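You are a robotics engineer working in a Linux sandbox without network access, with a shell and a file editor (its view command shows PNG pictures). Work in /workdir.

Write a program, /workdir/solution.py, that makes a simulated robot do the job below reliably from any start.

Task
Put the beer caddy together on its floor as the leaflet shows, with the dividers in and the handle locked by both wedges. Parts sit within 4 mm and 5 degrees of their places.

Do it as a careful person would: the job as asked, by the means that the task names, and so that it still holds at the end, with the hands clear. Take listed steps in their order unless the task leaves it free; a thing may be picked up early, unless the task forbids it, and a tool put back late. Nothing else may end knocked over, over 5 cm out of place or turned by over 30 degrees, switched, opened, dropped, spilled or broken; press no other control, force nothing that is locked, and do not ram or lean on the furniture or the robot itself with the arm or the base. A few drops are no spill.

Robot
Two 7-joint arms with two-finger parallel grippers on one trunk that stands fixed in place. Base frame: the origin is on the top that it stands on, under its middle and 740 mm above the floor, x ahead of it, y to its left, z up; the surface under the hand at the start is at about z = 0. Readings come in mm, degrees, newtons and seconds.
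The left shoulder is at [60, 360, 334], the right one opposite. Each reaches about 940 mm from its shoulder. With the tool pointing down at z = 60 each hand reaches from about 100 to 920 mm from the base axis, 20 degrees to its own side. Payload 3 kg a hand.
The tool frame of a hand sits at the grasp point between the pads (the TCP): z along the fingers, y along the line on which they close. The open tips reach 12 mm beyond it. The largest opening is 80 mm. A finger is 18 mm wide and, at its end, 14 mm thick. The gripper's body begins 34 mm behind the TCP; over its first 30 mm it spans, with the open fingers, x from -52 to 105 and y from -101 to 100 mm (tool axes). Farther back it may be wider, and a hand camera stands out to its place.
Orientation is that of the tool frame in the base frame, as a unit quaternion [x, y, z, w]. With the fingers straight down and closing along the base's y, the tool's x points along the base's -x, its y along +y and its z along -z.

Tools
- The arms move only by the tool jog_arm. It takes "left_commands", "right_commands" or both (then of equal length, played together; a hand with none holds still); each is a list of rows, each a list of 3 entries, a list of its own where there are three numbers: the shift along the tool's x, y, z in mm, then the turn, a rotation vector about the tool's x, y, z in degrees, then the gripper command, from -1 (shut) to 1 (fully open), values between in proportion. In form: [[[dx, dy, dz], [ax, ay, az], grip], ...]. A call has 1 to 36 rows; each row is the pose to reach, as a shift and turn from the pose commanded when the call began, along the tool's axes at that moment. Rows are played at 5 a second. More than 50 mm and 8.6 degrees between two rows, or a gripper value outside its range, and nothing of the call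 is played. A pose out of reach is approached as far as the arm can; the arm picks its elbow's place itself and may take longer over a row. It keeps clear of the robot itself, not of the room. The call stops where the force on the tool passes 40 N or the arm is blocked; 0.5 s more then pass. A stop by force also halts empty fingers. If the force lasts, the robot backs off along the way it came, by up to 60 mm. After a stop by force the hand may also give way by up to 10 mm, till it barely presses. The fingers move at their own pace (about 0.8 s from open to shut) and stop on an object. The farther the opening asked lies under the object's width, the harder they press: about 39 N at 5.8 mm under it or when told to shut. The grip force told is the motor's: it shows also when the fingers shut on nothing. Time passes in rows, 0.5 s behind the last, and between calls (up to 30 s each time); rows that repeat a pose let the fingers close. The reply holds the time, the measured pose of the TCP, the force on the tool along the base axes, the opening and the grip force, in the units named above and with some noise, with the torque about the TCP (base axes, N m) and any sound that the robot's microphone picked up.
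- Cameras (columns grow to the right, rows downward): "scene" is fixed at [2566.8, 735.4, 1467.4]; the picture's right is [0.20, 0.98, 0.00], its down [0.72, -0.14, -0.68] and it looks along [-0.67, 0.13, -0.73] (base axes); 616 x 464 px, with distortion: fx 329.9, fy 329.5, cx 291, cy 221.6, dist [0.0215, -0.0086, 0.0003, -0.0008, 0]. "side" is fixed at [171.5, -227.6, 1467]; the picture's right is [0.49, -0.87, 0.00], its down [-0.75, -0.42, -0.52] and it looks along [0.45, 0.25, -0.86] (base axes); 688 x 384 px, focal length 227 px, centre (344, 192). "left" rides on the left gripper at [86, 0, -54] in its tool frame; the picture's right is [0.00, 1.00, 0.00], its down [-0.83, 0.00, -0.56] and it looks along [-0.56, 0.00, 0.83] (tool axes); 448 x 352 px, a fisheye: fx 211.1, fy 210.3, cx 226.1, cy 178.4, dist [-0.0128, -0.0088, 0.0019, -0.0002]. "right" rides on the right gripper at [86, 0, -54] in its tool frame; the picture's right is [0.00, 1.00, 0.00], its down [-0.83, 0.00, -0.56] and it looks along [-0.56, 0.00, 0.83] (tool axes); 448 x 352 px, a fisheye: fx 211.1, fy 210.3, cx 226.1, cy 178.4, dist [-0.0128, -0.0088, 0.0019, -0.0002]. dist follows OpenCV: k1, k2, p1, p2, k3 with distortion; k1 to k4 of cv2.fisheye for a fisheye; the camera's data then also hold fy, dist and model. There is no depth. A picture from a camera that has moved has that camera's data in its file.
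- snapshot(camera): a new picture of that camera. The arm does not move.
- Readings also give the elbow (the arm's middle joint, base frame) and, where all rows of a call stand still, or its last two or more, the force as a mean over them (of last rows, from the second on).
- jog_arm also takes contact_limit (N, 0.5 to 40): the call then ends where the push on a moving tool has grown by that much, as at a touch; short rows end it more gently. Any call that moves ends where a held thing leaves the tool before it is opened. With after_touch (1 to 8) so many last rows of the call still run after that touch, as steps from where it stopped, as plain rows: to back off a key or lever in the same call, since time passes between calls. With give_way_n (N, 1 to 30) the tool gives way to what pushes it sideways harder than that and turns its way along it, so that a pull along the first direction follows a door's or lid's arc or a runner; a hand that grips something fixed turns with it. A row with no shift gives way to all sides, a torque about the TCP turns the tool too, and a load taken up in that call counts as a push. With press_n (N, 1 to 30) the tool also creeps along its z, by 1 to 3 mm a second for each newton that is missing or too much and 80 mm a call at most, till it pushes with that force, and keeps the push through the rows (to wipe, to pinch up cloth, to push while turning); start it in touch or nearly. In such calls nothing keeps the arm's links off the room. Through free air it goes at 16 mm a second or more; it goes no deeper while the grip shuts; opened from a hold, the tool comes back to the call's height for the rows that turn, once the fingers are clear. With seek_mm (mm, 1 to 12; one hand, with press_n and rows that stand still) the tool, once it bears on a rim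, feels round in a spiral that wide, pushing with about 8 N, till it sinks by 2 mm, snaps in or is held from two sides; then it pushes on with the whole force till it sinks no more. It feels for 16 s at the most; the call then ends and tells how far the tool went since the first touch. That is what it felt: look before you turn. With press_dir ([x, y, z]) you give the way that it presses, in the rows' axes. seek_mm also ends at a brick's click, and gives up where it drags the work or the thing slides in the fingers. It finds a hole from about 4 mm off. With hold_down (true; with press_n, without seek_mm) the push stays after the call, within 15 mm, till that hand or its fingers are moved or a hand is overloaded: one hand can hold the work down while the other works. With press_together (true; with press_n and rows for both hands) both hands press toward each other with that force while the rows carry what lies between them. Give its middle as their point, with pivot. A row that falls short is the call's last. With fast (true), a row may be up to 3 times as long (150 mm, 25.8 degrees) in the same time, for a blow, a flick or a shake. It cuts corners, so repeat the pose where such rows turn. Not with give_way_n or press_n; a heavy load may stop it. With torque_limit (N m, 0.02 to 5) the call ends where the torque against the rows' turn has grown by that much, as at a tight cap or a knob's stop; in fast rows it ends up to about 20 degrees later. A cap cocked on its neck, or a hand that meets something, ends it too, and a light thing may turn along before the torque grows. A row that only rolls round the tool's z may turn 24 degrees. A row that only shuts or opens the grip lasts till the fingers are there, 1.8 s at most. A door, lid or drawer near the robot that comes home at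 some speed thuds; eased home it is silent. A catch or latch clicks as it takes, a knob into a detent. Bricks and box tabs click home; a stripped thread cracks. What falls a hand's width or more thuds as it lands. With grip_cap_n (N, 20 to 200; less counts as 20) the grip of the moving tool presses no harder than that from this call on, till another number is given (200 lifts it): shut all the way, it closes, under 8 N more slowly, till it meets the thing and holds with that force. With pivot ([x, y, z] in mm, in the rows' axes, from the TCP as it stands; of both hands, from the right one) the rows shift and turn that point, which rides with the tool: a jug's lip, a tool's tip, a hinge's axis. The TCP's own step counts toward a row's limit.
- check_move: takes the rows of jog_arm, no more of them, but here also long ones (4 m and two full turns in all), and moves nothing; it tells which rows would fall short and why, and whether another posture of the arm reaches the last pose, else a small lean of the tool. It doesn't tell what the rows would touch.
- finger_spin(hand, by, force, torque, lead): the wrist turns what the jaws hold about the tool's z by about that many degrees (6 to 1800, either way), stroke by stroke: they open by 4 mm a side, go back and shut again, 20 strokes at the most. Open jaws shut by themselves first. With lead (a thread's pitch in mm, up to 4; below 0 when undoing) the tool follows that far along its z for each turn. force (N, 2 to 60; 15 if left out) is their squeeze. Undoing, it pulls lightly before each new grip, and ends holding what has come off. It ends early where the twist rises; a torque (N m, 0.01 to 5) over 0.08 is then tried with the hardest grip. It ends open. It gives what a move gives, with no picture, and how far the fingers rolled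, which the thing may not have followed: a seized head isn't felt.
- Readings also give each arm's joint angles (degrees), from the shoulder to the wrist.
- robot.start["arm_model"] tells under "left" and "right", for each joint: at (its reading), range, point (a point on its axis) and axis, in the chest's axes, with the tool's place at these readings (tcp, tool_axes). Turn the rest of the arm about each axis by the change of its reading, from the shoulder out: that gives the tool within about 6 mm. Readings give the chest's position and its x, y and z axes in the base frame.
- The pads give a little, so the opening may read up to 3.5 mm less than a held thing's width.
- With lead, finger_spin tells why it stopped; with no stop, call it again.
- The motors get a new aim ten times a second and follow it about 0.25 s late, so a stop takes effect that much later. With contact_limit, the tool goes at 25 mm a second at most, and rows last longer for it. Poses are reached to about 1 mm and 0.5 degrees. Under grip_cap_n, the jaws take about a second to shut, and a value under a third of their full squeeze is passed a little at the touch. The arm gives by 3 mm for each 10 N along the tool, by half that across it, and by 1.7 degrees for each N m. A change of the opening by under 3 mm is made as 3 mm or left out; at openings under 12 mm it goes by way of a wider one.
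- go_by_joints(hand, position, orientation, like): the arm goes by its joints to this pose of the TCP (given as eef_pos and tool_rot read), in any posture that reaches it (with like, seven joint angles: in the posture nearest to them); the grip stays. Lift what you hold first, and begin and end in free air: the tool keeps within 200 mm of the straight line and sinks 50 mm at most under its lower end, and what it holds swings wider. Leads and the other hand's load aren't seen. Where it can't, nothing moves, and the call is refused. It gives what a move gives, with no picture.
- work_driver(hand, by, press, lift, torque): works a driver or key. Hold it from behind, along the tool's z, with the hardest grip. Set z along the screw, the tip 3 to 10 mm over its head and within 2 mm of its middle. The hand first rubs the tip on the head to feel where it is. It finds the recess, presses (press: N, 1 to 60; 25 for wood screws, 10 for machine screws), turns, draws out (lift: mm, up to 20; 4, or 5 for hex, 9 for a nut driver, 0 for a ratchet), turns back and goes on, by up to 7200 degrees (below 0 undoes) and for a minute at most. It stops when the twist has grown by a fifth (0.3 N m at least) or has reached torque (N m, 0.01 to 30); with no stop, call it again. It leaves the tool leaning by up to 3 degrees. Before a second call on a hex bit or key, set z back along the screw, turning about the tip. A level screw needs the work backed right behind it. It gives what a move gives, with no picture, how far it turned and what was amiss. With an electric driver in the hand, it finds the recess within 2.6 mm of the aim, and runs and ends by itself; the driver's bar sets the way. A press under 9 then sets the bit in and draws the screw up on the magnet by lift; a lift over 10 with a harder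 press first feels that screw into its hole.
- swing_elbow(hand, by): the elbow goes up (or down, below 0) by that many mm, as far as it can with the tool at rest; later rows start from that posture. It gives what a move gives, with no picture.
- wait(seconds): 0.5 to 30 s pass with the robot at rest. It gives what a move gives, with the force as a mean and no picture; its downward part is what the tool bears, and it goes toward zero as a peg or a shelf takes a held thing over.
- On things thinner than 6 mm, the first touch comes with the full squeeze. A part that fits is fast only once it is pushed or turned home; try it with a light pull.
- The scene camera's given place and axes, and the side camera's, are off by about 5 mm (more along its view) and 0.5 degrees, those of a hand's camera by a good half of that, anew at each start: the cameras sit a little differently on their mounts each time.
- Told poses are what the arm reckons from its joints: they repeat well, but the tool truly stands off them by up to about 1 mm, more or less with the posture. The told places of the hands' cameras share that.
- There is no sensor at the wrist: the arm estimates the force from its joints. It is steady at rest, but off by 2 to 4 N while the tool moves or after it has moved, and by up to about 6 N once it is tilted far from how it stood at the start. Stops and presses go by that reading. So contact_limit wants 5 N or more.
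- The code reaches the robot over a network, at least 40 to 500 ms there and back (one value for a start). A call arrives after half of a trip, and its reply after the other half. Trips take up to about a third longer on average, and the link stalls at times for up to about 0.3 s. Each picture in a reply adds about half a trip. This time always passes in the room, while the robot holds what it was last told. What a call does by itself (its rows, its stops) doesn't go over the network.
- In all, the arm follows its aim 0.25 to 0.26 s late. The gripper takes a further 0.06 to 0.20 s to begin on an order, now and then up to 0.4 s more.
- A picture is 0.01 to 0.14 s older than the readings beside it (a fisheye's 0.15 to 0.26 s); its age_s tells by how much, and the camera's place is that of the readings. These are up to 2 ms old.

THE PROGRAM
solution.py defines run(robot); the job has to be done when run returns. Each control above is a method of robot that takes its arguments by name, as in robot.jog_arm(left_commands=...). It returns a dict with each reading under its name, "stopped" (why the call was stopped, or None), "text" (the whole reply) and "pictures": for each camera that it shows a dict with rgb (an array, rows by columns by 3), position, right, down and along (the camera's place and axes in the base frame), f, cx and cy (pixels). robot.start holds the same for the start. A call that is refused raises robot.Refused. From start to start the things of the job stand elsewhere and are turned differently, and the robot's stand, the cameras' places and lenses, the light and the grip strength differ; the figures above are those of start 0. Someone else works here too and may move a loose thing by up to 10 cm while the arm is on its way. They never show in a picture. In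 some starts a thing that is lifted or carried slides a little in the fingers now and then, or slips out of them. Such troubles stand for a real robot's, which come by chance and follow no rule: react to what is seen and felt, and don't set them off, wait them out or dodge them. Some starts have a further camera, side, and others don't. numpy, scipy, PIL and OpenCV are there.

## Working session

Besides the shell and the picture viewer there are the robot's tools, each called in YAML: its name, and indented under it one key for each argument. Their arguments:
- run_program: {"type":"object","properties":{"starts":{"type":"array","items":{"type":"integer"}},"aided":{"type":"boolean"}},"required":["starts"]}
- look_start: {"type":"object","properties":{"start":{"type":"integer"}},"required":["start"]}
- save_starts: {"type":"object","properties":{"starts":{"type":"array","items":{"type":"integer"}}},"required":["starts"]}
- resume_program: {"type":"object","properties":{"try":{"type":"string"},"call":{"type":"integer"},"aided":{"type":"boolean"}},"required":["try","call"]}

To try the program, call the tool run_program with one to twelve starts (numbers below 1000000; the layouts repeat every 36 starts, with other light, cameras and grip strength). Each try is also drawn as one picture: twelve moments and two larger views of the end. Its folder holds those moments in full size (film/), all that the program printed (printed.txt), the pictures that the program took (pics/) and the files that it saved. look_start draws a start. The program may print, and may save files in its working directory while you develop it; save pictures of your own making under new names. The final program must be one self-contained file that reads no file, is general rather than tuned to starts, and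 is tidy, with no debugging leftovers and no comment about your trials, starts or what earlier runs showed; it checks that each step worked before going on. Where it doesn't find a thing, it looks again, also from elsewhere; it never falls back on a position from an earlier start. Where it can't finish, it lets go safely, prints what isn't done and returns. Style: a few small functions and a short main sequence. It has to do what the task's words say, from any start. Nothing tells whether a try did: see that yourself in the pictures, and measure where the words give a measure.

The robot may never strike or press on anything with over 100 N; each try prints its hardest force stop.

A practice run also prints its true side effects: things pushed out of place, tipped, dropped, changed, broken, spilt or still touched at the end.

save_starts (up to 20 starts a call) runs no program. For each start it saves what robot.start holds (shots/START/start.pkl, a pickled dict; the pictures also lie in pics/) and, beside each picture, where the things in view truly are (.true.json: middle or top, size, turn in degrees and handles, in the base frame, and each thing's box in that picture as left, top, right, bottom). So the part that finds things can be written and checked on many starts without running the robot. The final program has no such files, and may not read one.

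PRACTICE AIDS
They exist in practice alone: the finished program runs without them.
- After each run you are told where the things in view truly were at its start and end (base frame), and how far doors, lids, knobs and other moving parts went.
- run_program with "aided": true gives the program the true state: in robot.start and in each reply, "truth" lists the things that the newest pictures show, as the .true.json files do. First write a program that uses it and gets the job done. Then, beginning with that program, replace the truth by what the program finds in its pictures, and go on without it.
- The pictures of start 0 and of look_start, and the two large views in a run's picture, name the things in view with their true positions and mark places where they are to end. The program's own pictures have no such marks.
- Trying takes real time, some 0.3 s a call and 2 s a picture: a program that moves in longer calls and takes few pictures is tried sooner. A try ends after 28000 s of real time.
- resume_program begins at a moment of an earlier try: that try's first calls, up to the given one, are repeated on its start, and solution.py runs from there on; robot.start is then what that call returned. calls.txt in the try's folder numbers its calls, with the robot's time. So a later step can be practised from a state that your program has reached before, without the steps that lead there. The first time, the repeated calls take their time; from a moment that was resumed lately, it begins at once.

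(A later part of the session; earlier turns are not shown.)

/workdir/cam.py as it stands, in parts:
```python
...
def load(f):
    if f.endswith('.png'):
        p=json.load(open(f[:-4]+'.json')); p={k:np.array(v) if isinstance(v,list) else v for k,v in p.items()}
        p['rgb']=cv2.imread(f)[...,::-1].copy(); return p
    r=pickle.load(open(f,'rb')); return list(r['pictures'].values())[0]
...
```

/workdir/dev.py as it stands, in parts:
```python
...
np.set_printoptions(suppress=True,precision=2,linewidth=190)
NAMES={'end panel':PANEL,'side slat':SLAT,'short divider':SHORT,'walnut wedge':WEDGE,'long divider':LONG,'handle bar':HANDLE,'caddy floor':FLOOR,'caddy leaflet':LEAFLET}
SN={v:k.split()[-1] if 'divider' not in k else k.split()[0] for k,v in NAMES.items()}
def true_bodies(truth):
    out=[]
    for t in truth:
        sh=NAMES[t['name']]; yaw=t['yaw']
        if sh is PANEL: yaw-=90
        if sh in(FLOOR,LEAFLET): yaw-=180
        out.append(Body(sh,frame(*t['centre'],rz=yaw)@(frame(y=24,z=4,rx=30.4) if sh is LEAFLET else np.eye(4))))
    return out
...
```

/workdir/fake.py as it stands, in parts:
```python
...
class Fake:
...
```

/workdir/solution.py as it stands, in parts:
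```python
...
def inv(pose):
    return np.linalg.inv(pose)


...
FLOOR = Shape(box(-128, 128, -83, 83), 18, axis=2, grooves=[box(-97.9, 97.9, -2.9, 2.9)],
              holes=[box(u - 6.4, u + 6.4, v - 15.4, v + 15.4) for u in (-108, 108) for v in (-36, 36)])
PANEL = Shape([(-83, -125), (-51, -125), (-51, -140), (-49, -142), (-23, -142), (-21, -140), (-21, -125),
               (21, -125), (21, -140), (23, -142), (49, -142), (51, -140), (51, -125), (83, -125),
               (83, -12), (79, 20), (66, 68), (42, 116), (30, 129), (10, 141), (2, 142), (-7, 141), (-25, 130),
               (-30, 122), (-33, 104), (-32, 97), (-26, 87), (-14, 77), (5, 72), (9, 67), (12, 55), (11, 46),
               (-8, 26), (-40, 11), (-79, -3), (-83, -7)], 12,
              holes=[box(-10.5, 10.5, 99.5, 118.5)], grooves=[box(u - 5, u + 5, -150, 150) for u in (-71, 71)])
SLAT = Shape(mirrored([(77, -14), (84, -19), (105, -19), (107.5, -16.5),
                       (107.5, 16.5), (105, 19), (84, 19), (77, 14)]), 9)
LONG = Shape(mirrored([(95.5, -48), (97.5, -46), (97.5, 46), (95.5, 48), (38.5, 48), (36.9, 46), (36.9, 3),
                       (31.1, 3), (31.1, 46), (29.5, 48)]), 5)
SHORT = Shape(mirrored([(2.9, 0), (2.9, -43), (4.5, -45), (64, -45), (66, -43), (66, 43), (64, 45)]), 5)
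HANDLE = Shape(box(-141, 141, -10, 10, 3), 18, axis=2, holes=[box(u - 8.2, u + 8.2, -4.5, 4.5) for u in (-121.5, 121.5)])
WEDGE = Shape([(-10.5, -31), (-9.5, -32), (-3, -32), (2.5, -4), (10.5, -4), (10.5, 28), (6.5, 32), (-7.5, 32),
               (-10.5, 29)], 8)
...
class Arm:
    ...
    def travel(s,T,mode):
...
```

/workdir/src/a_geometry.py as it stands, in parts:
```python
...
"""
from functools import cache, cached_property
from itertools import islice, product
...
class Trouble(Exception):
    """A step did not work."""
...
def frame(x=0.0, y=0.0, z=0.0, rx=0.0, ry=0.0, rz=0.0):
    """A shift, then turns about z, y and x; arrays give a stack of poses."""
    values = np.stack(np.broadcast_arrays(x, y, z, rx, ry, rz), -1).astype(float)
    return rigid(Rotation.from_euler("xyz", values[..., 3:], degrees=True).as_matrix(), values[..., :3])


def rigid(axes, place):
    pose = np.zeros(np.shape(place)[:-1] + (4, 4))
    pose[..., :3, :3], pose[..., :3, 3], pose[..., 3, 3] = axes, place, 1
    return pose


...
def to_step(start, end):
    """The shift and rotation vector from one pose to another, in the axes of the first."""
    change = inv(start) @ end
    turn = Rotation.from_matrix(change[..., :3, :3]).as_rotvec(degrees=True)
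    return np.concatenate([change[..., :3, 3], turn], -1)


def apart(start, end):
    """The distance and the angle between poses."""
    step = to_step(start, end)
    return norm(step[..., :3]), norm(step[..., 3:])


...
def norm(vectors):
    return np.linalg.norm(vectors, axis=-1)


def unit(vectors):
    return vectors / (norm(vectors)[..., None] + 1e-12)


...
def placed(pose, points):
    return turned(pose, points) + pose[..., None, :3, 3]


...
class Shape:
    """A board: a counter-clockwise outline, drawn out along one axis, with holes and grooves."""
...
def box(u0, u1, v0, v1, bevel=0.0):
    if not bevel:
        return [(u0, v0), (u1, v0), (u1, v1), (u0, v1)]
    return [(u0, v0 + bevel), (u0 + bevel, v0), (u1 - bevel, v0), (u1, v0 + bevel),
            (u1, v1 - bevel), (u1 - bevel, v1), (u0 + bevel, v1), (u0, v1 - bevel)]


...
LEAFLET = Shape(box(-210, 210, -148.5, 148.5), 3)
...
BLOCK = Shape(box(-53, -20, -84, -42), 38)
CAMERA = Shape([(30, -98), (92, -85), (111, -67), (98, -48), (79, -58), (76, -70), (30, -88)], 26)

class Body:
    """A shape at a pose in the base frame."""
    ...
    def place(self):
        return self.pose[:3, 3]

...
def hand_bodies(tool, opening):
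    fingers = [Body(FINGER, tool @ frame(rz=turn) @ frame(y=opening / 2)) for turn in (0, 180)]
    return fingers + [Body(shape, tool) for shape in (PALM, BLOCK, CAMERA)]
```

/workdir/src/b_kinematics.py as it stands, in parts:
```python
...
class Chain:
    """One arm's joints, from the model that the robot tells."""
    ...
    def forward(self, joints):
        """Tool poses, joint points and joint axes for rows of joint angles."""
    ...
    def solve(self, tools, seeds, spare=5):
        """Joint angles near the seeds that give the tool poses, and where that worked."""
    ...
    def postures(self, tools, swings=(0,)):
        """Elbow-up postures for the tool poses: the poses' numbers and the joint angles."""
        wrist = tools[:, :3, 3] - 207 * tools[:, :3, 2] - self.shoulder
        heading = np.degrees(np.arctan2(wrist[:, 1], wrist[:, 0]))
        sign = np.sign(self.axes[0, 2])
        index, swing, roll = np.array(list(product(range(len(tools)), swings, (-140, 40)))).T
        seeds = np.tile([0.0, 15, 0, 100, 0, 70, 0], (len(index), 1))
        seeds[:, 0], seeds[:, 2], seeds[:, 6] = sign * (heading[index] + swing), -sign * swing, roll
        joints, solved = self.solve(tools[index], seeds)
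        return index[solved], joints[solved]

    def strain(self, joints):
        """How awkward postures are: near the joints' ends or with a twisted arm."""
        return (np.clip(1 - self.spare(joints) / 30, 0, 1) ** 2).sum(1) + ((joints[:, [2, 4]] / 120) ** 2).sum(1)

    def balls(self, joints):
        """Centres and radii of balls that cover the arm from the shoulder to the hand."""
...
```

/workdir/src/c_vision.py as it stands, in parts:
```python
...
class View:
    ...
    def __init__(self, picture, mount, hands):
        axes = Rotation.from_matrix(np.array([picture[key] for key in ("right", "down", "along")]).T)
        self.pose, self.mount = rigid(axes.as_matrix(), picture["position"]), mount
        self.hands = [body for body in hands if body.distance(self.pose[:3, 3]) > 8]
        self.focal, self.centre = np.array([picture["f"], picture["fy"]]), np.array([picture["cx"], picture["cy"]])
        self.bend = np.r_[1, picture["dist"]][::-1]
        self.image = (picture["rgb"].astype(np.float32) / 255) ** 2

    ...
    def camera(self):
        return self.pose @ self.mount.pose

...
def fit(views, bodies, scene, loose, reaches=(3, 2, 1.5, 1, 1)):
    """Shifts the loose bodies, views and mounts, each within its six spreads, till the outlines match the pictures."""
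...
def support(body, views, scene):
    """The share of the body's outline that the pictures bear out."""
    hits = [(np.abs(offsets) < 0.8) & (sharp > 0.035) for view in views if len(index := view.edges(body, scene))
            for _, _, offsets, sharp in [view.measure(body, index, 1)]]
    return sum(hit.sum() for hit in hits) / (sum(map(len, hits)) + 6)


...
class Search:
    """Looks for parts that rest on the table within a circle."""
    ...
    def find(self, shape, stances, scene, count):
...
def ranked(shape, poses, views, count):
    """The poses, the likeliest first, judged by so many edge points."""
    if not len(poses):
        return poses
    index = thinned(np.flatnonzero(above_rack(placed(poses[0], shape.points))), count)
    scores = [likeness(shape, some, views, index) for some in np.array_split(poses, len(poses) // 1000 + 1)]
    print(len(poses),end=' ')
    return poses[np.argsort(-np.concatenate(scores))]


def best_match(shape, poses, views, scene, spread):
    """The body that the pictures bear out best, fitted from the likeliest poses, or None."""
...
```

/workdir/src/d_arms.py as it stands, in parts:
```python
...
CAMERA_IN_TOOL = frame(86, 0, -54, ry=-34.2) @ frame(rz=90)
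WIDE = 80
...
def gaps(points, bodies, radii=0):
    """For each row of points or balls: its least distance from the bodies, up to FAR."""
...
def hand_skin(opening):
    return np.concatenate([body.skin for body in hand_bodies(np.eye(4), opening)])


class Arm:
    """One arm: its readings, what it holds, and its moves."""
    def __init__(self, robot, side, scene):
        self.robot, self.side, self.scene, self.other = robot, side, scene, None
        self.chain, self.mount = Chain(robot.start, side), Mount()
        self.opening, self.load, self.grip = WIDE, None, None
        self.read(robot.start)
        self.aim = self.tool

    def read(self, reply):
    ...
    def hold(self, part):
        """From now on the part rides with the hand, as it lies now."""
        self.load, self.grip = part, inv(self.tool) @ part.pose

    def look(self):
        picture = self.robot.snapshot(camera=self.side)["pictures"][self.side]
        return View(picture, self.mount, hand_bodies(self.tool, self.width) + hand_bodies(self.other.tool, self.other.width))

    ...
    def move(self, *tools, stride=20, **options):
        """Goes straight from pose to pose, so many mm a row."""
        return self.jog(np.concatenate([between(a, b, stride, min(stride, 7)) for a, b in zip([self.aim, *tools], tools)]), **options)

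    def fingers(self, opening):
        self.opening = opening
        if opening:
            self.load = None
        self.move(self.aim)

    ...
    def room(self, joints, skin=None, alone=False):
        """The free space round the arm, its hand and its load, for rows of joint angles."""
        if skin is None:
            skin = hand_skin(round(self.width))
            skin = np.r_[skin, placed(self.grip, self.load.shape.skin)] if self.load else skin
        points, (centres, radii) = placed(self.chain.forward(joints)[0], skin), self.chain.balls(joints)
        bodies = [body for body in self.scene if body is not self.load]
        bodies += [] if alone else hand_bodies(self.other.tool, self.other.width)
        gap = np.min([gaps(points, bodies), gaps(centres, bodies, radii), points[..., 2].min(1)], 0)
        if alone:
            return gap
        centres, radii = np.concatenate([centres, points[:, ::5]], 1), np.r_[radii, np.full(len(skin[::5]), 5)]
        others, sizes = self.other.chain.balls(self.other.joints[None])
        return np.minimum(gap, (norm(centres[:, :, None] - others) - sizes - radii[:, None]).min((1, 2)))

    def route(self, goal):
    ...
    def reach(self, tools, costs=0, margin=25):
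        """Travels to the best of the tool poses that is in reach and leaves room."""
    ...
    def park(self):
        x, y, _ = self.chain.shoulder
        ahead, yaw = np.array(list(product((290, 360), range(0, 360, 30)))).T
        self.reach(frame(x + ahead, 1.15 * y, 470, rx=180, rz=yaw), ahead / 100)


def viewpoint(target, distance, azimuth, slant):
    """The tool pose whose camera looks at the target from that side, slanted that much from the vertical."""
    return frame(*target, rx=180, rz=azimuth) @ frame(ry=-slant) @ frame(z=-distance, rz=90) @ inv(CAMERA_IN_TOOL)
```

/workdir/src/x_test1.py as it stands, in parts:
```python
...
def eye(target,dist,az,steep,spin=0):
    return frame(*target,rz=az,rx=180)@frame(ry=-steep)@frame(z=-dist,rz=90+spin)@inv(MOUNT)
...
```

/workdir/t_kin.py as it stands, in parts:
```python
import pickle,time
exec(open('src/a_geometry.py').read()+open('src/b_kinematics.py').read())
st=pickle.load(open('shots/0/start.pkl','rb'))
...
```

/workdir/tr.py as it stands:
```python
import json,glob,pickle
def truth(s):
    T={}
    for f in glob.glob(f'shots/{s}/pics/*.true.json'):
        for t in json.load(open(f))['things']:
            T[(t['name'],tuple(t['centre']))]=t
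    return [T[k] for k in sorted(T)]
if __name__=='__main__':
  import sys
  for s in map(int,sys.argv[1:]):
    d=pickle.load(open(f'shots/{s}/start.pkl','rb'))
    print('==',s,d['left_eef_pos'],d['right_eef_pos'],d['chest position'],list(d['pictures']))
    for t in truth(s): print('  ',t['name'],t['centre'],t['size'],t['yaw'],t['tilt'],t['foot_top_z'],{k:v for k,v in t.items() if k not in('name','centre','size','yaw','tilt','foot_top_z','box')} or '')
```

```bash
cd /workdir && python - <<'E'
s=open('src/d_arms.py').read()
s=s.replace("self.opening, self.load, self.grip = WIDE, None, None","self.opening, self.load, self.grip, self.ahead = WIDE, None, None, []")
s=s.replace('''        bodies += [] if alone else hand_bodies(self.other.tool, self.other.width)
        gap = np.min([gaps(points, bodies), gaps(centres, bodies, radii), points[..., 2].min(1)], 0)
        if alone:
            return gap
        centres, radii = np.concatenate([centres, points[:, ::5]], 1), np.r_[radii, np.full(len(skin[::5]), 5)]
        others, sizes = self.other.chain.balls(self.other.joints[None])
        return np.minimum(gap, (norm(centres[:, :, None] - others) - sizes - radii[:, None]).min((1, 2)))
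''','''        postures = np.array([self.other.joints, *self.other.ahead])
        gap = [points[..., 2].min(1)]
        if not alone:
            bodies += [body for tool in self.other.chain.forward(postures)[0] for body in hand_bodies(tool, self.other.width)]
            others, sizes = self.other.chain.balls(postures)
            gap.append((norm(points[:, ::4, None, None] - others) - sizes).min((1, 2, 3)))
            gap.append(((norm(centres[:, :, None, None] - others) - sizes).min((2, 3)) - radii).min(1))
        return np.min([*gap, gaps(points, bodies), gaps(centres, bodies, radii)], 0)
''')
a=s.index("def viewpoint")
s=s[:a].rstrip()+'''

    def face(self, target, distance, azimuth, slant, lowest=0):
        """Turns the camera on the target, as nearly as it can from that side and that slant from the vertical."""
        scale, turn, lean = np.array(list(product((0.85, 1, 1.2, 1.45), range(-60, 61, 20), range(-24, 25, 12)))).T
        tools = frame(*target, rx=180, rz=azimuth + turn) @ frame(ry=-slant - lean) @ frame(z=-distance * scale, rz=90)
        tools = tools @ inv(CAMERA_IN_TOOL)
        high = placed(tools, hand_skin(WIDE))[..., 2].min(1) > lowest
        self.reach(tools[high], ((4 * np.log(scale)) ** 2 + (turn / 25) ** 2 + (lean / 14) ** 2)[high])
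'''
open('src/d_arms.py','w').write(s)
s=open('src/b_kinematics.py').read()
s=s.replace("np.array(list(product(range(len(tools)), swings, (-140, 40)))).T","np.reshape(np.meshgrid(np.arange(len(tools)), swings, (-140, 40)), (3, -1))")
open('src/b_kinematics.py','w').write(s)
E
cat > src/e_plan.py <<'E'


# ---------------------------------------------------------------- grasps

def grasps(places, tilts, rolls=(0,), turn=0):
    """Tool poses on a part and their costs, from places (x, z, cost) and tilts in and out of the part's plane."""
    rows = [(*place, *rest) for place, *rest in product(places, tilts, rolls, (0, 180))]
    x, z, cost, tilt, roll, side = np.array(rows).T
    poses = frame(x, 0, z, rx=roll, rz=turn) @ frame(ry=tilt) @ frame(rx=180, rz=side)
    return poses, cost + (tilt / 40) ** 2 + np.abs(roll) / 3


def both(*values):
    return [sign * value for value in values for sign in ((1, -1) if value else (1,))]


GRASPS = {
    PANEL: grasps([(8, 128, 0)], both(0, 10, 20, 30, 38)),
    SLAT: grasps([(x, 6, abs(x) / 60) for x in both(0, 29)] + [(x, 12, 1) for x in both(96)],
                 both(0, 8, 16, 25, 35, 45), both(0, 8, 16)),
    LONG: grasps([(x, 38, abs(x) / 60) for x in both(0, 18, 52)], both(0, 8, 16, 25)),
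    SHORT: grasps([(x, 36, abs(x) / 60) for x in both(0, 30, 55)], both(0, 10, 20, 30, 40), both(0, 6, 12, 18, 22, 26)),
    HANDLE: grasps([(x, 5, 0) for x in both(131)], both(0, 15, 25, 35, 45)),
    WEDGE: grasps([(0, 20, 0)], both(0, 15, 30), turn=90),
}
BACK = frame(z=-60)
LIFT = frame(z=50)
Hold = namedtuple("Hold", "cost arm part pose grasp joints")


def squared(grasp):
    """The grasp once the pads have turned the part flat between them."""
    closing = grasp[:3, 1]
    return rigid(Rotation.align_vectors([np.round(closing)], [closing])[0].as_matrix() @ grasp[:3, :3], grasp[:3, 3])


def span(shape, grasp):
    """The part's width between the pads."""
    return np.abs(np.round(grasp[:3, 1])) @ (shape.high - shape.low)


def holds(arm, part, pose, way=None):
    """The grasps with which the arm can lift the part from the pose or, given a way in, bring it there."""
    poses, costs = GRASPS[part.shape]
    if way is None:
        tools = np.stack([pose @ poses @ BACK, pose @ poses, LIFT @ pose @ poses], 1)
    else:
        tools = np.stack([pose @ offset @ poses for offset in (way, (way + np.eye(4)) / 2, np.eye(4))], 1)
        costs = np.where(np.abs(poses[:, :3, 1]).max(1) > 0.9999, costs, np.inf)
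    skin = hand_skin(round(span(part.shape, poses[0])) + 12)
    bodies = [body for body in arm.scene if body is not part]
    points = placed(pose @ poses, skin)
    free = np.isfinite(costs) & (gaps(points, bodies + [Body(part.shape, pose)]) > 0.5) & (points[..., 2].min(1) > 1)
    index, joints = arm.chain.postures(tools[free, 0], (0, -30, 30))
    index, chain = np.flatnonzero(free)[index], joints[:, None]
    for k in (1, 2):
        joints, solved = arm.chain.solve(tools[index, k], chain[:, -1])
        index, chain = index[solved], np.concatenate([chain, joints[:, None]], 1)[solved]
    centres, radii = arm.chain.balls(chain.reshape(-1, 7))
    room = np.minimum(gaps(centres, bodies, radii), gaps(placed(tools[index].reshape(-1, 4, 4), skin), bodies))
    room = room.reshape(-1, 3).min(1)
    costs = costs[index] + arm.chain.strain(chain.reshape(-1, 7)).reshape(-1, 3).max(1) + 12 / room.clip(0.1)
    found = [Hold(costs[k], arm, part, pose, poses[index[k]], chain[k]) for k in np.argsort(costs) if room[k] > 2]
    return list({hold.grasp.tobytes(): hold for hold in found[::-1]}.values())[::-1]
E
cat > t_plan.py <<'E'
from fake import *
def desc(h):
    g=h.grasp; back=-g[:3,2]
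    return f'{h.arm.side[0]} c{h.cost:.1f} u{g[0,3]:.0f} lean{np.degrees(np.arcsin(h.pose[:2,:3]@back)).round()} cam{(h.pose[:2,:3]@g[:3,0]).round()} q{h.joints[1].round().astype(int)}'
for n in map(int,sys.argv[1:]):
    R=Fake(n); sc=[]; A={k:Arm(R,k,sc) for k in('left','right')}; A['left'].other=A['right'];A['right'].other=A['left']
    B=true_bodies(truth(n)); F=[b for b in B if b.shape is FLOOR][0].pose; sc+=B
    by=lambda sh:sorted([b for b in B if b.shape is sh],key=lambda b:b.place[0])
    P=by(PANEL);S=by(SLAT);D=by(SHORT);W=by(WEDGE)
    seq=[(P[1],frame(108,0,134,rz=90),frame(z=60)),(P[0],frame(-108,0,134,rz=-90),frame(z=60))]
    for k in range(3): seq+=[(S[2-k],frame(0,-71.5,28+38*k),frame(z=215-38*k)),(S[3+k],frame(0,71.5,28+38*k),frame(z=215-38*k))]
    seq+=[(by(LONG)[0],frame(0,0,51),frame(z=150)),(D[0],frame(-34,0,54,rz=90),frame(z=130)),(D[1],frame(34,0,54,rz=90),frame(z=130)),(by(HANDLE)[0],frame(0,0,243),frame(x=-280)),(W[0],frame(-124.5,0,256,rz=180),frame(z=60)),(W[1],frame(124.5,0,256),frame(z=60))]
    print('====',n)
    for b,g,w in seq:
        t0=time.time()
        pk=[holds(a,b,b.pose) for a in A.values()]; pl=[holds(a,b,F@g,w) for a in A.values()]
        print(SN[b.shape],b.place[:2],f'{time.time()-t0:.1f}s')
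        for nm,o in(('pick ',pk),('place',pl)): print('   ',nm,' || '.join(f'{len(h)}: '+desc(h[0]) for h in o if h))
        b.pose=F@g
E
python t_plan.py 0
```

```text
Traceback (most recent call last):
  File "/workdir/t_plan.py", line 1, in <module>
    from fake import *
  File "/workdir/fake.py", line 2, in <module>
    from dev import *
  File "/workdir/dev.py", line 2, in <module>
    for f in sorted(glob.glob('/workdir/src/[a-w]_*.py')): exec(compile(open(f).read(),f,'exec'))
                                                           ~~~~^^^^^^^^^^^^^^^^^^^^^^^^^^^^^^^^^^
  File "/workdir/src/e_plan.py", line 28, in <module>
    Hold = namedtuple("Hold", "cost arm part pose grasp joints")
           ^^^^^^^^^^
NameError: name 'namedtuple' is not defined
```

```bash
cd /workdir && sed -i 's/^from functools/from collections import namedtuple\nfrom functools/' src/a_geometry.py && python -c "import scipy,numpy;print(scipy.__version__,numpy.__version__)" && python t_plan.py 0
```

```text
1.16.1 2.3.5
==== 0
panel [ 850. -300.] 0.3s
    pick  8: r c0.4 u8 lean[-10.   0.] cam[1. 0.] q[   2   47    4   60   -4   64 -174]
    place 7: l c0.5 u8 lean[-0. 20.] cam[0. 1.] q[ 27  44  17  63   5  61 -54] || 18: r c0.2 u8 lean[ 0. -0.] cam[-0. -1.] q[ 24  18  -7 100   2  63 -73]
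panel [ 270. -300.] 0.4s
    pick  18: l c0.2 u8 lean[-0. -0.] cam[-1.  0.] q[74 29 -3 87  2 65 71] || 8: r c0.9 u8 lean[20. -0.] cam[-1.  0.] q[ 11 -44   0 164   4  80  10]
    place 16: l c0.2 u8 lean[-0. -0.] cam[-0.  1.] q[ 47  21   8  94  -3  65 -34] || 18: r c0.2 u8 lean[0. 0.] cam[ 0. -1.] q[ 25 -17   0 142   0  55 -65]
slat [ 376. -110.] 2.7s
    pick  47: l c4.0 u-96 lean[-0. -0.] cam[-0.  1.] q[ 44  25   4 137  -6  17 -36] || 47: r c4.0 u-96 lean[0. 0.] cam[ 0. -1.] q[ 42  23   4 142  -6  15 -38]
    place 2: r c2.0 u29 lean[ 8. -0.] cam[-1.  0.] q[ 53  24 -42 122  23  51  -3]
slat [ 744. -110.] 2.2s
    pick  35: l c4.1 u-96 lean[-0.  8.] cam[-0.  1.] q[ 29  64  -3  62  12  51 -69] || 23: r c4.1 u-96 lean[0. 0.] cam[ 0. -1.] q[ 44  68 -29  61  32  58 -76]
    place 7: l c1.6 u29 lean[-8. -0.] cam[-1.  0.] q[43 35 -2 97 -6 42 46]
slat [ 338. -110.] 3.3s
    pick  83: l c3.0 u0 lean[-0. -0.] cam[-0.  1.] q[ 54  32   5 126  -7  23 -26] || 81: r c3.3 u0 lean[0. 0.] cam[ 0. -1.] q[ 40  17   1 158  -3   5 -46]
    place 3: r c1.0 u0 lean[16. -0.] cam[-1.  0.] q[ 24  16 -11 121   8  59   8]
slat [ 782. -110.] 2.2s
    pick  33: l c3.1 u-96 lean[-0. 25.] cam[-0.  1.] q[ 13  73  20  53   6  48 -76] || 6: r c6.5 u-96 lean[-8.  8.] cam[0. 1.] q[ 43  77 -33  47  25  59 113]
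    place 10: l c1.1 u-29 lean[0. 0.] cam[1. 0.] q[  44   29    0  103    0   48 -136] || 4: r c1.9 u-29 lean[16. -0.] cam[-1.  0.] q[ 25  19   3 117   7  59  23]
slat [ 300. -110.] 3.4s
    pick  27: l c3.7 u-96 lean[-0. 35.] cam[-0.  1.] q[  57   22    0  142  127   23 -157] || 28: r c2.6 u-96 lean[-0. 35.] cam[ 0. -1.] q[ 74  29 -13 129 -12  55 -19]
    place 4: l c1.6 u-29 lean[8. 0.] cam[1. 0.] q[  27   62   46   56  -33   79 -117] || 13: r c1.0 u0 lean[16. -0.] cam[-1.  0.] q[ 10  14   3 121   3  61  11]
slat [ 819. -131.] 2.8s
    pick  7: l c7.8 u-96 lean[-14.  25.] cam[-0. -1.] q[26 77 -1 46 29 35 92] || 9: r c2.6 u96 lean[ -0. -25.] cam[-0.  1.] q[-9 67 24 64  4 51 88]
    place 19: l c0.6 u0 lean[-0. -0.] cam[-1.  0.] q[42 31  0 97  0 53 42] || 8: r c1.2 u0 lean[ 8. -0.] cam[-1.  0.] q[ 25  17   2 117   4  53  25]
long [ 225. -120.] 0.7s
    pick  70: l c0.2 u0 lean[-0. -0.] cam[-0.  1.] q[ 67  19   4 136  -3  26 -17] || 27: r c1.0 u0 lean[ 0. 25.] cam[ 0. -1.] q[ 60   0   1 160 -18  43 -14]
    place 6: l c2.7 u18 lean[-0. -0.] cam[-1.  0.] q[46 44  0 77  0 59 45] || 1: r c5.5 u18 lean[ 8. -0.] cam[-1.  0.] q[ 17  17   3 120   3  51  18]
short [ 875. -130.] 3.4s
    pick  22: r c5.1 u55 lean[ -5. -30.] cam[-0.  1.] q[-2 78 25 37  6 60 87]
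    place 
short [ 921. -130.] 2.9s
    pick  
    place 
bar [582. -15.] 0.3s
    pick  
    place 6: l c1.9 u-131 lean[0. 0.] cam[1. 0.] q[  65    9    2  119    0   52 -113] || 3: r c2.0 u131 lean[-0. -0.] cam[-1.  0.] q[ 26   2  -4 128   0  50  22]
wedge [ 390. -285.] 0.1s
    pick  2: r c1.9 u0 lean[ -0. -15.] cam[0. 1.] q[-21  10  36 162  56  10  50]
    place 
wedge [ 730. -285.] 0.1s
    pick  1: r c0.9 u0 lean[ -0. -15.] cam[0. 1.] q[-15  46  22  98  -1  38  90]
    place 
```

```bash
cd /workdir && python - <<'E'
s=open('src/e_plan.py').read()
s=s.replace("grasps([(0, 20, 0)], both(0, 15, 30), turn=90)","grasps([(0, 26, 0)], both(0, 8, 16, 24), turn=90)")
a=s.index("def span(");b=s.index("def holds")
s=s[:a]+s[b:]
s=s.replace("hand_skin(round(span(part.shape, poses[0])) + 12)","hand_skin(GAPE[part.shape])")
s=s.replace("BACK = frame","WIDTH = {PANEL: 12, SLAT: 9, LONG: 5, SHORT: 5, HANDLE: 20, WEDGE: 21}\nGAPE = {PANEL: 50, SLAT: 22, LONG: 24, SHORT: 28, HANDLE: 32, WEDGE: 34}\nBACK = frame")
open('src/e_plan.py','w').write(s)
s=open('t_plan.py').read()
s=s.replace("        pk=[holds(a,b,b.pose) for a in A.values()]; pl=[holds(a,b,F@g,w) for a in A.values()]\n","""        if b.shape not in(SHORT,HANDLE,WEDGE): b.pose=F@g; continue
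        pk=[holds(a,b,b.pose) for a in A.values()]
        for up in ((20,28,36) if b.shape is SHORT else (10,) if b.shape is WEDGE else (0,)):
            pl=[holds(a,b,F@g@frame(z=up),w) for a in A.values()]
            if b.shape is SHORT: print(up,*[desc(h) for h in pl[1][:4]],sep='\\n       ')
""")
open('t_plan.py','w').write(s)
E
python t_plan.py 0; python -c "
from fake import *
c=Chain(Fake(0).start,'left');print(c.low,c.high);print(HANDLE.low,HANDLE.high)"
```

```text
==== 0
20
28
       r c5.8 u55 lean[ 0. 20.] cam[-0. -1.] q[ 41  13  -9 122 -18  57 -46]
       r c6.6 u55 lean[ 0. 10.] cam[-0. -1.] q[ 37  10  -7 127 -10  48 -53]
36
       r c3.4 u30 lean[ 0. 40.] cam[-0. -1.] q[ 46  19 -10 115 -30  74 -39]
       r c4.0 u55 lean[ 0. 20.] cam[-0. -1.] q[ 41  13  -9 122 -18  58 -46]
       r c4.2 u55 lean[ 0. 30.] cam[-0. -1.] q[ 45  16 -10 117 -23  67 -42]
       r c4.5 u30 lean[ 0. 40.] cam[0. 1.] q[100  44 -70 117   7  68 114]
short [ 875. -130.] 4.9s
    pick  36: r c5.5 u55 lean[ -5. -30.] cam[-0.  1.] q[-2 78 25 37  6 60 87]
    place 8: l c3.6 u30 lean[ 0. 40.] cam[0. 1.] q[ -4  37  52 117  16  14 -69] || 8: r c3.4 u30 lean[ 0. 40.] cam[-0. -1.] q[ 46  19 -10 115 -30  74 -39]
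20
28
       r c5.9 u-55 lean[ -0. -20.] cam[0. 1.] q[ 10  11   1 128  30  41  78]
       r c6.6 u-55 lean[ -0. -10.] cam[0. 1.] q[ 15  11  -2 127  16  40  91]
36
       r c3.6 u-30 lean[ -0. -40.] cam[0. 1.] q[-26  15  36 127  47  44  63]
       r c3.6 u-30 lean[ -0. -40.] cam[-0. -1.] q[ -26   15   36  127   47   44 -117]
       r c4.0 u-55 lean[ -0. -20.] cam[0. 1.] q[ 10  10   1 128  30  42  79]
       r c4.3 u-55 lean[  0. -30.] cam[-0. -1.] q[  -1   11   10  128   41   45 -112]
short [ 921. -130.] 4.1s
    pick  1: r c15.6 u55 lean[-22. -30.] cam[ 0. -1.] q[ -7  84  42  37 -13  39 -99]
    place 8: r c3.6 u-30 lean[ -0. -40.] cam[0. 1.] q[-26  15  36 127  47  44  63]
bar [582. -15.] 0.2s
    pick  
    place 6: l c1.9 u-131 lean[0. 0.] cam[1. 0.] q[  65    9    2  119    0   52 -113] || 3: r c2.0 u131 lean[-0. -0.] cam[-1.  0.] q[ 26   2  -4 128   0  50  22]
wedge [ 390. -285.] 0.2s
    pick  1: l c3.3 u0 lean[ -0. -16.] cam[0. 1.] q[ 84  69 -37  57  28  77 -36] || 4: r c1.3 u0 lean[-0. -8.] cam[0. 1.] q[ 16   7   3 163  46  10  63]
    place 10: l c2.9 u0 lean[-0.  0.] cam[0. 1.] q[ 48  17   7  96  -2  67 -34] || 10: r c2.9 u0 lean[ 0. -0.] cam[-0. -1.] q[ 27 -21   0 141   0  60 -63]
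wedge [ 730. -285.] 0.2s
    pick  2: r c1.7 u0 lean[-0. -8.] cam[0. 1.] q[-11  45  18  98  -7  39  98]
    place 10: r c2.9 u0 lean[ 0. -0.] cam[-0. -1.] q[ 23  19  -7  93   2  68 -74]
[-164.  -99. -164.   30. -164.  -33. -209.] [164.  99. 164. 174. 164. 179. 119.]
[-140.8  -10.    -9. ] [140.8  10.    9. ]
```

```bash
cd /workdir && df -h . | tail -1; ls runs/008_start0/pics | head -12; du -sh runs/008_start0; head -12 runs/008_start0/calls.txt | cut -c1-200; grep -o "[^\n]\{0,200\}14.0 mm and 0.0 degrees)" runs/008_start0/*.txt | head -2 | cut -c1-400
```

```text
/dev/vda        252G  1.7G   80G   3% /
000_left.json
000_left.png
000_right.json
000_right.png
000_scene.json
000_scene.png
000_side.json
000_side.png
003_left.json
003_left.png
004_right.json
004_right.png
16M	runs/008_start0
1 1.4 s jog_arm
2 2.8 s jog_arm
3 3.3 s snapshot
4 4.0 s snapshot
5 5.5 s go_by_joints
6 8.7 s jog_arm
7 9.1 s snapshot
8 12.3 s jog_arm
9 12.7 s snapshot
10 16.5 s jog_arm
11 17.0 s snapshot
12 20.8 s jog_arm
runs/008_start0/printed.txt: 14.0 mm and 0.0 degrees)
```

```bash
cd /workdir && python - <<'E'
s=open('src/e_plan.py').read()
s=s.replace("HANDLE: grasps([(x, 5, 0) for x in both(131)], both(0, 15, 25, 35, 45)),","HANDLE: grasps([(x, z, z / 4) for x in both(129) for z in (5, 8)], both(0, 15, 25, 35, 45)),")
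s=s[:s.index("def holds")]+'''def holds(arm, part, pose, way=None, choice=None):
    """The grasps, best first, with which the arm can lift the part from the pose or bring it there along a way."""
    poses, costs = choice or GRASPS[part.shape]
    if way is None:
        tools = np.stack([pose @ poses @ BACK, pose @ poses, LIFT @ pose @ poses], 1)
    else:
        tools = np.stack([pose @ frame(*np.multiply(way, share)) @ poses for share in (1, 0.5, 0)], 1)
        costs = np.where((np.abs(poses[:, :3, 1]).max(1) > 0.9999) | bool(choice), costs, np.inf)
    skin = hand_skin(GAPE[part.shape])
    bodies = [body for body in arm.scene if body is not part]
    points = placed(pose @ poses, skin)
    free = np.isfinite(costs) & (gaps(points, bodies + [Body(part.shape, pose)]) > 0.5) & (points[..., 2].min(1) > 1)
    index, joints = arm.chain.postures(tools[free, 0], (0, -30, 30))
    index, chain = np.flatnonzero(free)[index], joints[:, None]
    for k in (1, 2):
        joints, solved = arm.chain.solve(tools[index, k], chain[:, -1])
        index, chain = index[solved], np.concatenate([chain, joints[:, None]], 1)[solved]
    centres, radii = arm.chain.balls(chain.reshape(-1, 7))
    room = np.minimum(gaps(centres, bodies, radii), gaps(placed(tools[index].reshape(-1, 4, 4), skin), bodies))
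    room = room.reshape(-1, 3).min(1)
    costs = costs[index] + arm.chain.strain(chain.reshape(-1, 7)).reshape(-1, 3).max(1) + 12 / room.clip(0.1)
    best = {}
    for k in np.argsort(costs):
        if room[k] > 2:
            best.setdefault(index[k], Hold(costs[k], arm, part, pose, poses[index[k]], chain[k]))
    return list(best.values())


def side_by_side(shape, grasp, others):
    """Which of the other grasps leave room beside a hand that holds the part with the first one."""
    hand = hand_bodies(grasp, GAPE[shape]) + [Body(WRIST, grasp)]
    return gaps(placed(others, np.r_[hand_skin(GAPE[shape]), WRIST.skin]), hand) > 8


def meeting(giver, grasp, centre):
    """Postures of both arms in which the other hand can take the giver's load with that grasp, or None."""
    toward = np.sign(giver.other.chain.shoulder[1] - giver.chain.shoulder[1])
    heading, dip, spin = np.array(list(product((-50, -25, 0, 25), (0, 20, 40), range(0, 360, 45)))).T
    parts = frame(rz=toward * (90 + heading)) @ frame(ry=90 + dip) @ frame(rz=spin) @ giver.grip
    parts[:, :3, 3] = centre
    givers, first = giver.chain.postures(parts @ inv(giver.grip))
    takers, second = giver.other.chain.postures(parts @ grasp)
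    backed, solved = giver.other.chain.solve(parts[takers] @ grasp @ BACK, second)
    costs = giver.chain.strain(first)[:, None] + giver.other.chain.strain(second)
    pairs = np.argwhere((givers[:, None] == takers) & solved)
    for i, j in sorted(pairs, key=lambda pair: costs[tuple(pair)]):
        (a, sizes), (b, _) = giver.chain.balls(first[[i]]), giver.other.chain.balls(second[[j]])
        room = [giver.room(first[[i]], alone=True), giver.other.room(backed[[j]], alone=True)]
        if (norm(a[0][:, None] - b) - sizes - sizes[:, None]).min() > 20 and np.min(room) > 25:
            return first[i], backed[j]
    return None
'''
open('src/e_plan.py','w').write(s)
s=open('src/a_geometry.py').read()
s=s.replace("CAMERA = Shape(","WRIST = Shape(box(-50, 50, -50, 50, 28), 40, axis=2)\nCAMERA = Shape(")
s=s.replace("WRIST = Shape(box(-50, 50, -50, 50, 28), 40, axis=2)","WRIST = Shape(box(-50, 50, -250, -108), 100)")
open('src/a_geometry.py','w').write(s)
E
cat > src/f_job.py <<'E'


# ---------------------------------------------------------------- the leaflet's steps

# goal: the part's pose on the caddy's floor; way: from where it comes in, in its own axes;
# stops: how far out on that way it is checked, the first just before it meets the caddy;
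# watch: target, distance, side and slant for the other hand's camera.
Step = namedtuple("Step", "name shape goal way stops watch")
STEPS = [
    *(Step("end panel", PANEL, frame(108 * end, 0, 134, rz=90 * end), (0, 0, 55), (20, 9, 0),
           ((100 * end, 0, 50), 240, 90 + 45 * end, 50)) for end in (1, -1)),
    *(Step("slat", SLAT, frame(0, 71.5 * side, z, rz=90 - 90 * side), (0, 0, 245 - z), (192 - z, 155 - z, 138 - z, 0),
           ((0, 71.5 * side, 120), 280, -90 * side, 52)) for z in (28, 66, 104) for side in (-1, 1)),
    Step("long divider", LONG, frame(0, 0, 51), (0, 0, 150), (10, 0), ((0, 0, 90), 280, -90, 40)),
    *(Step("short divider", SHORT, frame(34 * end, 0, 54, rz=90), (0, 0, 150), (120, 92, 75, 34),
           ((34 * end, 0, 140), 280, 90, 50)) for end in (-1, 1)),
    Step("handle", HANDLE, frame(0, 0, 243.2), (-290, 0, 0), (259, 244, 44, 28, 0), ((-114, 0, 243), 200, 240, 65)),
    *(Step("wedge", WEDGE, frame(124.6 * end, 0, 256, rz=90 - 90 * end), (0, 0, 60), (32, 22, 10),
           ((124 * end, 0, 265), 190, 90 - 50 * end, 65)) for end in (-1, 1)),
]
KIT = {LEAFLET: 1, PANEL: 2, HANDLE: 1, LONG: 1, SHORT: 2, SLAT: 6, WEDGE: 2}
MOUNT_ERROR = (4, 4, 6, 0.6, 0.6, 0.6)
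ARM_ERROR = (0.5, 0.5, 0.5, 0.1, 0.1, 0.1)
NUDGES = (0, 0, 0.4, -0.4, 0.8, -0.8)


def stances(shape):
    if shape is LEAFLET:
        return [frame(z=138, rx=30.2)]
    return [frame(z=shape.high[2] + (0 if shape in (FLOOR, HANDLE) else 3))]


def best(holds_found):
    return sorted(holds_found, key=lambda hold: hold.cost)


class Job:
    """The two arms, and what they know of the table."""

    def __init__(self, robot):
        self.scene, self.built, self.floor = [], [], None
        self.left, self.right = self.arms = [Arm(robot, side, self.scene) for side in ("left", "right")]
        self.left.other, self.right.other = self.right, self.left

    def view(self, arm, target, distance, azimuth, slant, lowest=0):
        """A picture of a point that is given in the axes of the caddy's floor."""
        arm.face(placed(self.floor.pose, np.array([target]))[0], distance, azimuth, slant, lowest)
        return arm.look()

    def find_floor(self):
        for arm in self.arms:
            arm.move(frame(z=max(450 - arm.aim[2, 3], 0)) @ arm.aim, stride=40)
        views = [arm.look() for arm in self.arms]
        found = Search(views, (550, 0), 450).find(FLOOR, stances(FLOOR), [], 1)
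        if not found:
            raise Trouble("the caddy's floor is not in sight")
        self.floor = found[0]
        self.floor.pose = self.floor.pose @ frame(rz=0 if self.floor.pose[0, 0] > 0 else 180)
        self.scene.append(self.floor)
        self.built.append(self.floor)
        return views

    def calibrate(self, views, bodies):
        """Fits the cameras' mounts together with the bodies."""
        loose = {arm.mount: MOUNT_ERROR for arm in self.arms} | {body: (5, 5, 5, 2, 1, 2) for body in bodies}
        fit(views, bodies, self.scene, loose, (5, 4, 3, 2, 1.5))
        fit(views, bodies, self.scene, loose | {view: ARM_ERROR for view in views}, (1.5, 1, 1))

    def survey(self):
        views = self.find_floor()
        self.right.park()
        for arm, sights in ((self.left, [((200, -40, 60), 430, 125, 35), ((-220, -40, 60), 450, 80, 35), ((-200, 0, 60), 430, 10, 25)]),
                            (self.right, [((-220, -30, 60), 440, 330, 22), ((220, -30, 60), 430, 200, 30), ((300, 0, 40), 390, 150, 22)])):
            views += [self.view(arm, *sight, lowest=330) for sight in sights]
            arm.park()
        self.calibrate(views, [self.floor])
        search = Search(views, self.floor.place, 440)
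        for shape, count in KIT.items():
            self.scene += search.find(shape, stances(shape), self.scene, count)
        for arm, sides in ((self.right, (270, 180, 100)), (self.left, (10, 90, 170))):
            views += [self.view(arm, (0, 0, 0), 230, side, 30) for side in sides]
            arm.park()
        self.calibrate(views, [body for body in self.scene if body.shape is not LEAFLET])

    def puts(self, step, part, arms, choice=None):
        """The holds with which the arms can put the part in."""
        short = step.stops[-1] * unit(np.array(step.way))
        pose = self.floor.pose @ step.goal @ frame(*short)
        return best(hold for arm in arms for hold in holds(arm, part, pose, step.way - short, choice))

    def choose(self, step):
        """The best hold for picking up a part for the step."""
        parts = [body for body in self.scene if body.shape is step.shape and body not in self.built]
        puts, plans = self.puts(step, Body(step.shape, None), self.arms), []
        for pick in best(hold for part in parts for arm in self.arms for hold in holds(arm, part, part.pose)[:40]):
            for put in puts[:20]:
                others = step.shape.twins @ put.grasp
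                if plans and pick.cost + put.cost > plans[0].cost:
                    break
                if put.arm is pick.arm and (np.add(*apart(squared(pick.grasp), others)) < 3).any():
                    plans = best(plans + [pick._replace(cost=pick.cost + put.cost)])
                elif put.arm is not pick.arm and side_by_side(step.shape, squared(pick.grasp), others).any():
                    plans = best(plans + [pick._replace(cost=pick.cost + put.cost + 2)])
        if not plans:
            raise Trouble(f"no {step.name} can be gripped")
        return plans[0]

    def pick(self, hold):
        arm, part = hold.arm, hold.part
        arm.travel(hold.joints[0])
        views = [arm.look()]
        fit(views, [part], self.scene, {part: (3, 3, 0.5, 1, 0.3, 2)}, (5, 4, 3, 2, 1.5, 1))
        share = support(part, views, self.scene)
        print('pick', arm.side, part.place, 'support', round(share, 2), 'moved', to_step(hold.pose, part.pose))
        if share < 0.4:
            raise Trouble("the part is no longer where it was seen")
        arm.opening = GAPE[part.shape]
        arm.move(part.pose @ hold.grasp @ BACK)
        if not arm.move(part.pose @ hold.grasp, contact_limit=10):
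            raise Trouble("the hand met something on its way to the part")
        self.grab(arm, part)
        arm.move(LIFT @ arm.aim, stride=6)
        arm.grip = inv(squared(hold.grasp))

    def grab(self, arm, part):
        arm.fingers(0)
        print('width', arm.width, 'force', arm.force)
        if not 1 < arm.width < WIDTH[part.shape] + 8:
            raise Trouble("the fingers missed the part")
        arm.hold(part)

    def measure(self, arm, slip=0):
        """Finds out from both cameras how the load lies in the hand; slip is how far it may have slid."""
        part, views = arm.load, [arm.look(), arm.other.look()]
        others = [body for body in self.scene if body is not part]
        fit(views, self.built, self.scene, {view: ARM_ERROR for view in views})
        x, z, turn = np.reshape(np.meshgrid(*[np.arange(-slip, slip + 1, 3)] * 3), (3, -1))
        closing = np.abs(arm.grip[1, :3])
        found = best_match(part.shape, arm.tool @ frame(x, 0, z, ry=turn) @ arm.grip, views, others,
                           np.r_[3 - 2 * closing, 1 + 2 * closing])
        if not found:
            raise Trouble("the part in the hand is not to be made out")
        print('in hand', to_step(part.pose, found.pose), 'slack', *[to_step(v.told, v.pose) for v in views])
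        part.pose = found.pose
        arm.hold(part)

    def hand_over(self, giver, step):
        taker, part = giver.other, giver.load
        centre = (self.floor.place[0] - 60, self.floor.place[1] + 70, 440)
        for put in self.puts(step, part, [taker])[:4]:
            others = step.shape.twins @ put.grasp
            for grasp in others[side_by_side(step.shape, inv(giver.grip), others)]:
                if postures := meeting(giver, grasp, centre):
                    giver.travel(postures[0])
                    lean, back = np.array(list(product(both(35, 50), (110, 150)))).T
                    taker.reach(part.pose @ grasp @ frame(rx=lean) @ frame(z=-back))
                    self.measure(giver, 18)
                    taker.opening = GAPE[part.shape] + 6
                    taker.travel(postures[1])
                    taker.move(part.pose @ grasp @ BACK)
                    if not taker.move(part.pose @ grasp, contact_limit=10):
                        raise Trouble("the hands met")
                    self.grab(taker, part)
                    giver.fingers(GAPE[part.shape] + 6)
                    giver.move(giver.aim @ BACK)
                    giver.fingers(WIDE)
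                    giver.park()
                    return taker
        raise Trouble("the part cannot be handed over")

    def insert(self, put, step):
        arm, part, goal, way = put.arm, put.part, self.floor.pose @ step.goal, unit(np.array(step.way))
        arm.grip = inv(put.grasp)
        arm.travel(put.joints[0])
        arm.ahead = put.joints
        arm.other.face(placed(self.floor.pose, np.array([step.watch[0]]))[0], *step.watch[1:])
        arm.ahead = []
        self.measure(arm, 18)
        before = norm(np.array(step.way))
        for stop in step.stops:
            for nudge in NUDGES:
                arm.move(goal @ frame(*before * way) @ frame(y=nudge) @ inv(arm.grip), stride=3)
                free = arm.move(goal @ frame(*(stop - 0.5) * way) @ frame(y=nudge) @ inv(arm.grip),
                                stride=max(1.5, (before - stop) / 10), contact_limit=7)
                pressed = arm.force
                self.measure(arm, 3)
                out = (placed(inv(goal) @ part.pose, part.shape.skin) - part.shape.skin) @ way
                print('stop', stop, 'nudge', nudge, 'free', free, pressed, 'out', out.max().round(1), 'pose', to_step(goal, part.pose))
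                if out.max() < stop + 2.5:
                    break
                arm.move(goal @ frame(*before * way) @ inv(goal) @ goal @ frame(*-out.max() * way) @ inv(goal) @ arm.aim, stride=3)
            else:
                raise Trouble(f"the {step.name} does not go in")
            before = stop
        arm.fingers(GAPE[part.shape])
        self.built.append(part)
        arm.move(arm.chain.forward(put.joints[:1])[0][0])
        arm.fingers(WIDE)
        views = [arm.look(), arm.other.look()]
        part.pose = goal
        fit(views, self.built, self.scene, {view: ARM_ERROR for view in views} | {part: (3, 3, 3, 2, 2, 2)})
        print('placed', to_step(goal, part.pose), round(support(part, views, self.scene), 2))
        arm.other.park()
        arm.park()

    def mount(self, step):
        hold = self.choose(step)
        self.pick(hold)
        arm = hold.arm
        for _ in range(3):
            grips = step.shape.twins @ inv(arm.grip)
            puts = self.puts(step, arm.load, [arm], (grips, np.zeros(len(grips))))
            if puts:
                return self.insert(puts[0], step)
            arm = self.hand_over(arm, step)
        raise Trouble("no grip on the part lets it go in")
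E
python - <<'E'
s=open('/workdir/src/c_vision.py').read()
s=s.replace("    print(len(poses),end=' ')\n","")
s=s.replace("        self.hands = [body for","        self.told = self.pose\n        self.hands = [body for")
open('/workdir/src/c_vision.py','w').write(s)
E
cat > src/x_dev.py <<'E'


import pickle, time, traceback, os
np.set_printoptions(suppress=True, precision=1, linewidth=200, floatmode='fixed')
SHAPES = dict(FLOOR=FLOOR, LEAFLET=LEAFLET, PANEL=PANEL, SLAT=SLAT, LONG=LONG, SHORT=SHORT, HANDLE=HANDLE, WEDGE=WEDGE)
NAME = {v: k for k, v in SHAPES.items()}
def state(job):
    return dict(scene=[(NAME[b.shape], b.pose, b in job.built) for b in job.scene],
        arms={a.side: dict(mount=a.mount.pose, aim=a.aim, tool=a.tool, width=a.width, joints=a.joints, opening=a.opening, grip=a.grip, load=job.scene.index(a.load) if a.load in job.scene else None) for a in job.arms})
def restore(job, st):
    for n, p, built in st['scene']:
        b = Body(SHAPES[n], np.array(p)); job.scene.append(b)
        if built: job.built.append(b)
        if n == 'FLOOR': job.floor = b
    for a in job.arms:
        d = st['arms'][a.side]; a.mount.pose = np.array(d['mount']); a.opening = d['opening']; a.aim = np.array(d['aim'])
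        if d['load'] is not None: a.load = job.scene[d['load']]; a.grip = np.array(d['grip'])
class Spy:
    def __init__(s, robot): s.robot = robot; s.start = robot.start; s.Refused = robot.Refused; s.log = []; s.job = None
    def __getattr__(s, name):
        def call(**kw):
            e = dict(name=name, kw=kw, state=state(s.job), where=[f.name for f in traceback.extract_stack()[-6:-1]]); s.log.append(e)
            try: r = getattr(s.robot, name)(**kw)
            except s.Refused as x: print('REFUSED', name, x); e['refused'] = str(x); raise
            e['reply'] = r; s.clock = r.get('clock', getattr(s, '__dict__').get('clock'))
            extra = [l for l in r['text'].split('\n') if l and not l.startswith(('left', 'right', 'chest', 'clock'))] if name != 'snapshot' else []
            if extra: print('  #%d' % len(s.log), ' '.join(extra)[:230])
            return r
        return call
def run(robot):
    spy = Spy(robot); job = spy.job = Job(spy); marks = {}
    try:
        if RESUME: restore(job, pickle.loads(RESUME))
        else:
            job.survey(); print('\nFOUND', [(NAME[b.shape], *b.place.round(1).tolist()) for b in job.scene])
        for k, step in list(enumerate(STEPS))[FIRST:LAST]:
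            print(f'== step {k} {step.name} call {len(spy.log)} clock {spy.__dict__.get("clock")} cpu {time.process_time():.0f}'); marks[k] = (len(spy.log), state(job))
            job.mount(step)
        marks[k + 1] = (len(spy.log), state(job))
    except Exception:
        print(traceback.format_exc()[-700:])
    pickle.dump(dict(log=spy.log, marks=marks), open('log.pkl', 'wb'))
    print('cpu', round(time.process_time()), 'cores', os.cpu_count(), '\n' + ' ' * 1500)
E
cat > build.py <<'E'
import sys,glob,pickle
first,last=int(sys.argv[1]),int(sys.argv[2]); res=None
if len(sys.argv)>3:
    m=pickle.load(open(f'runs/{sys.argv[3]}/log.pkl','rb'))['marks'][first]; res=pickle.dumps(m[1]); print('resume at own call',m[0])
s=''.join(open(f).read() for f in sorted(glob.glob('src/[a-w]_*.py')))+open('src/x_dev.py').read()+f'FIRST,LAST,RESUME={first},{last},{res!r}\n'
compile(s,'solution.py','exec'); open('solution.py','w').write(s)
E
python build.py 0 2
```

```text
(no output)
```

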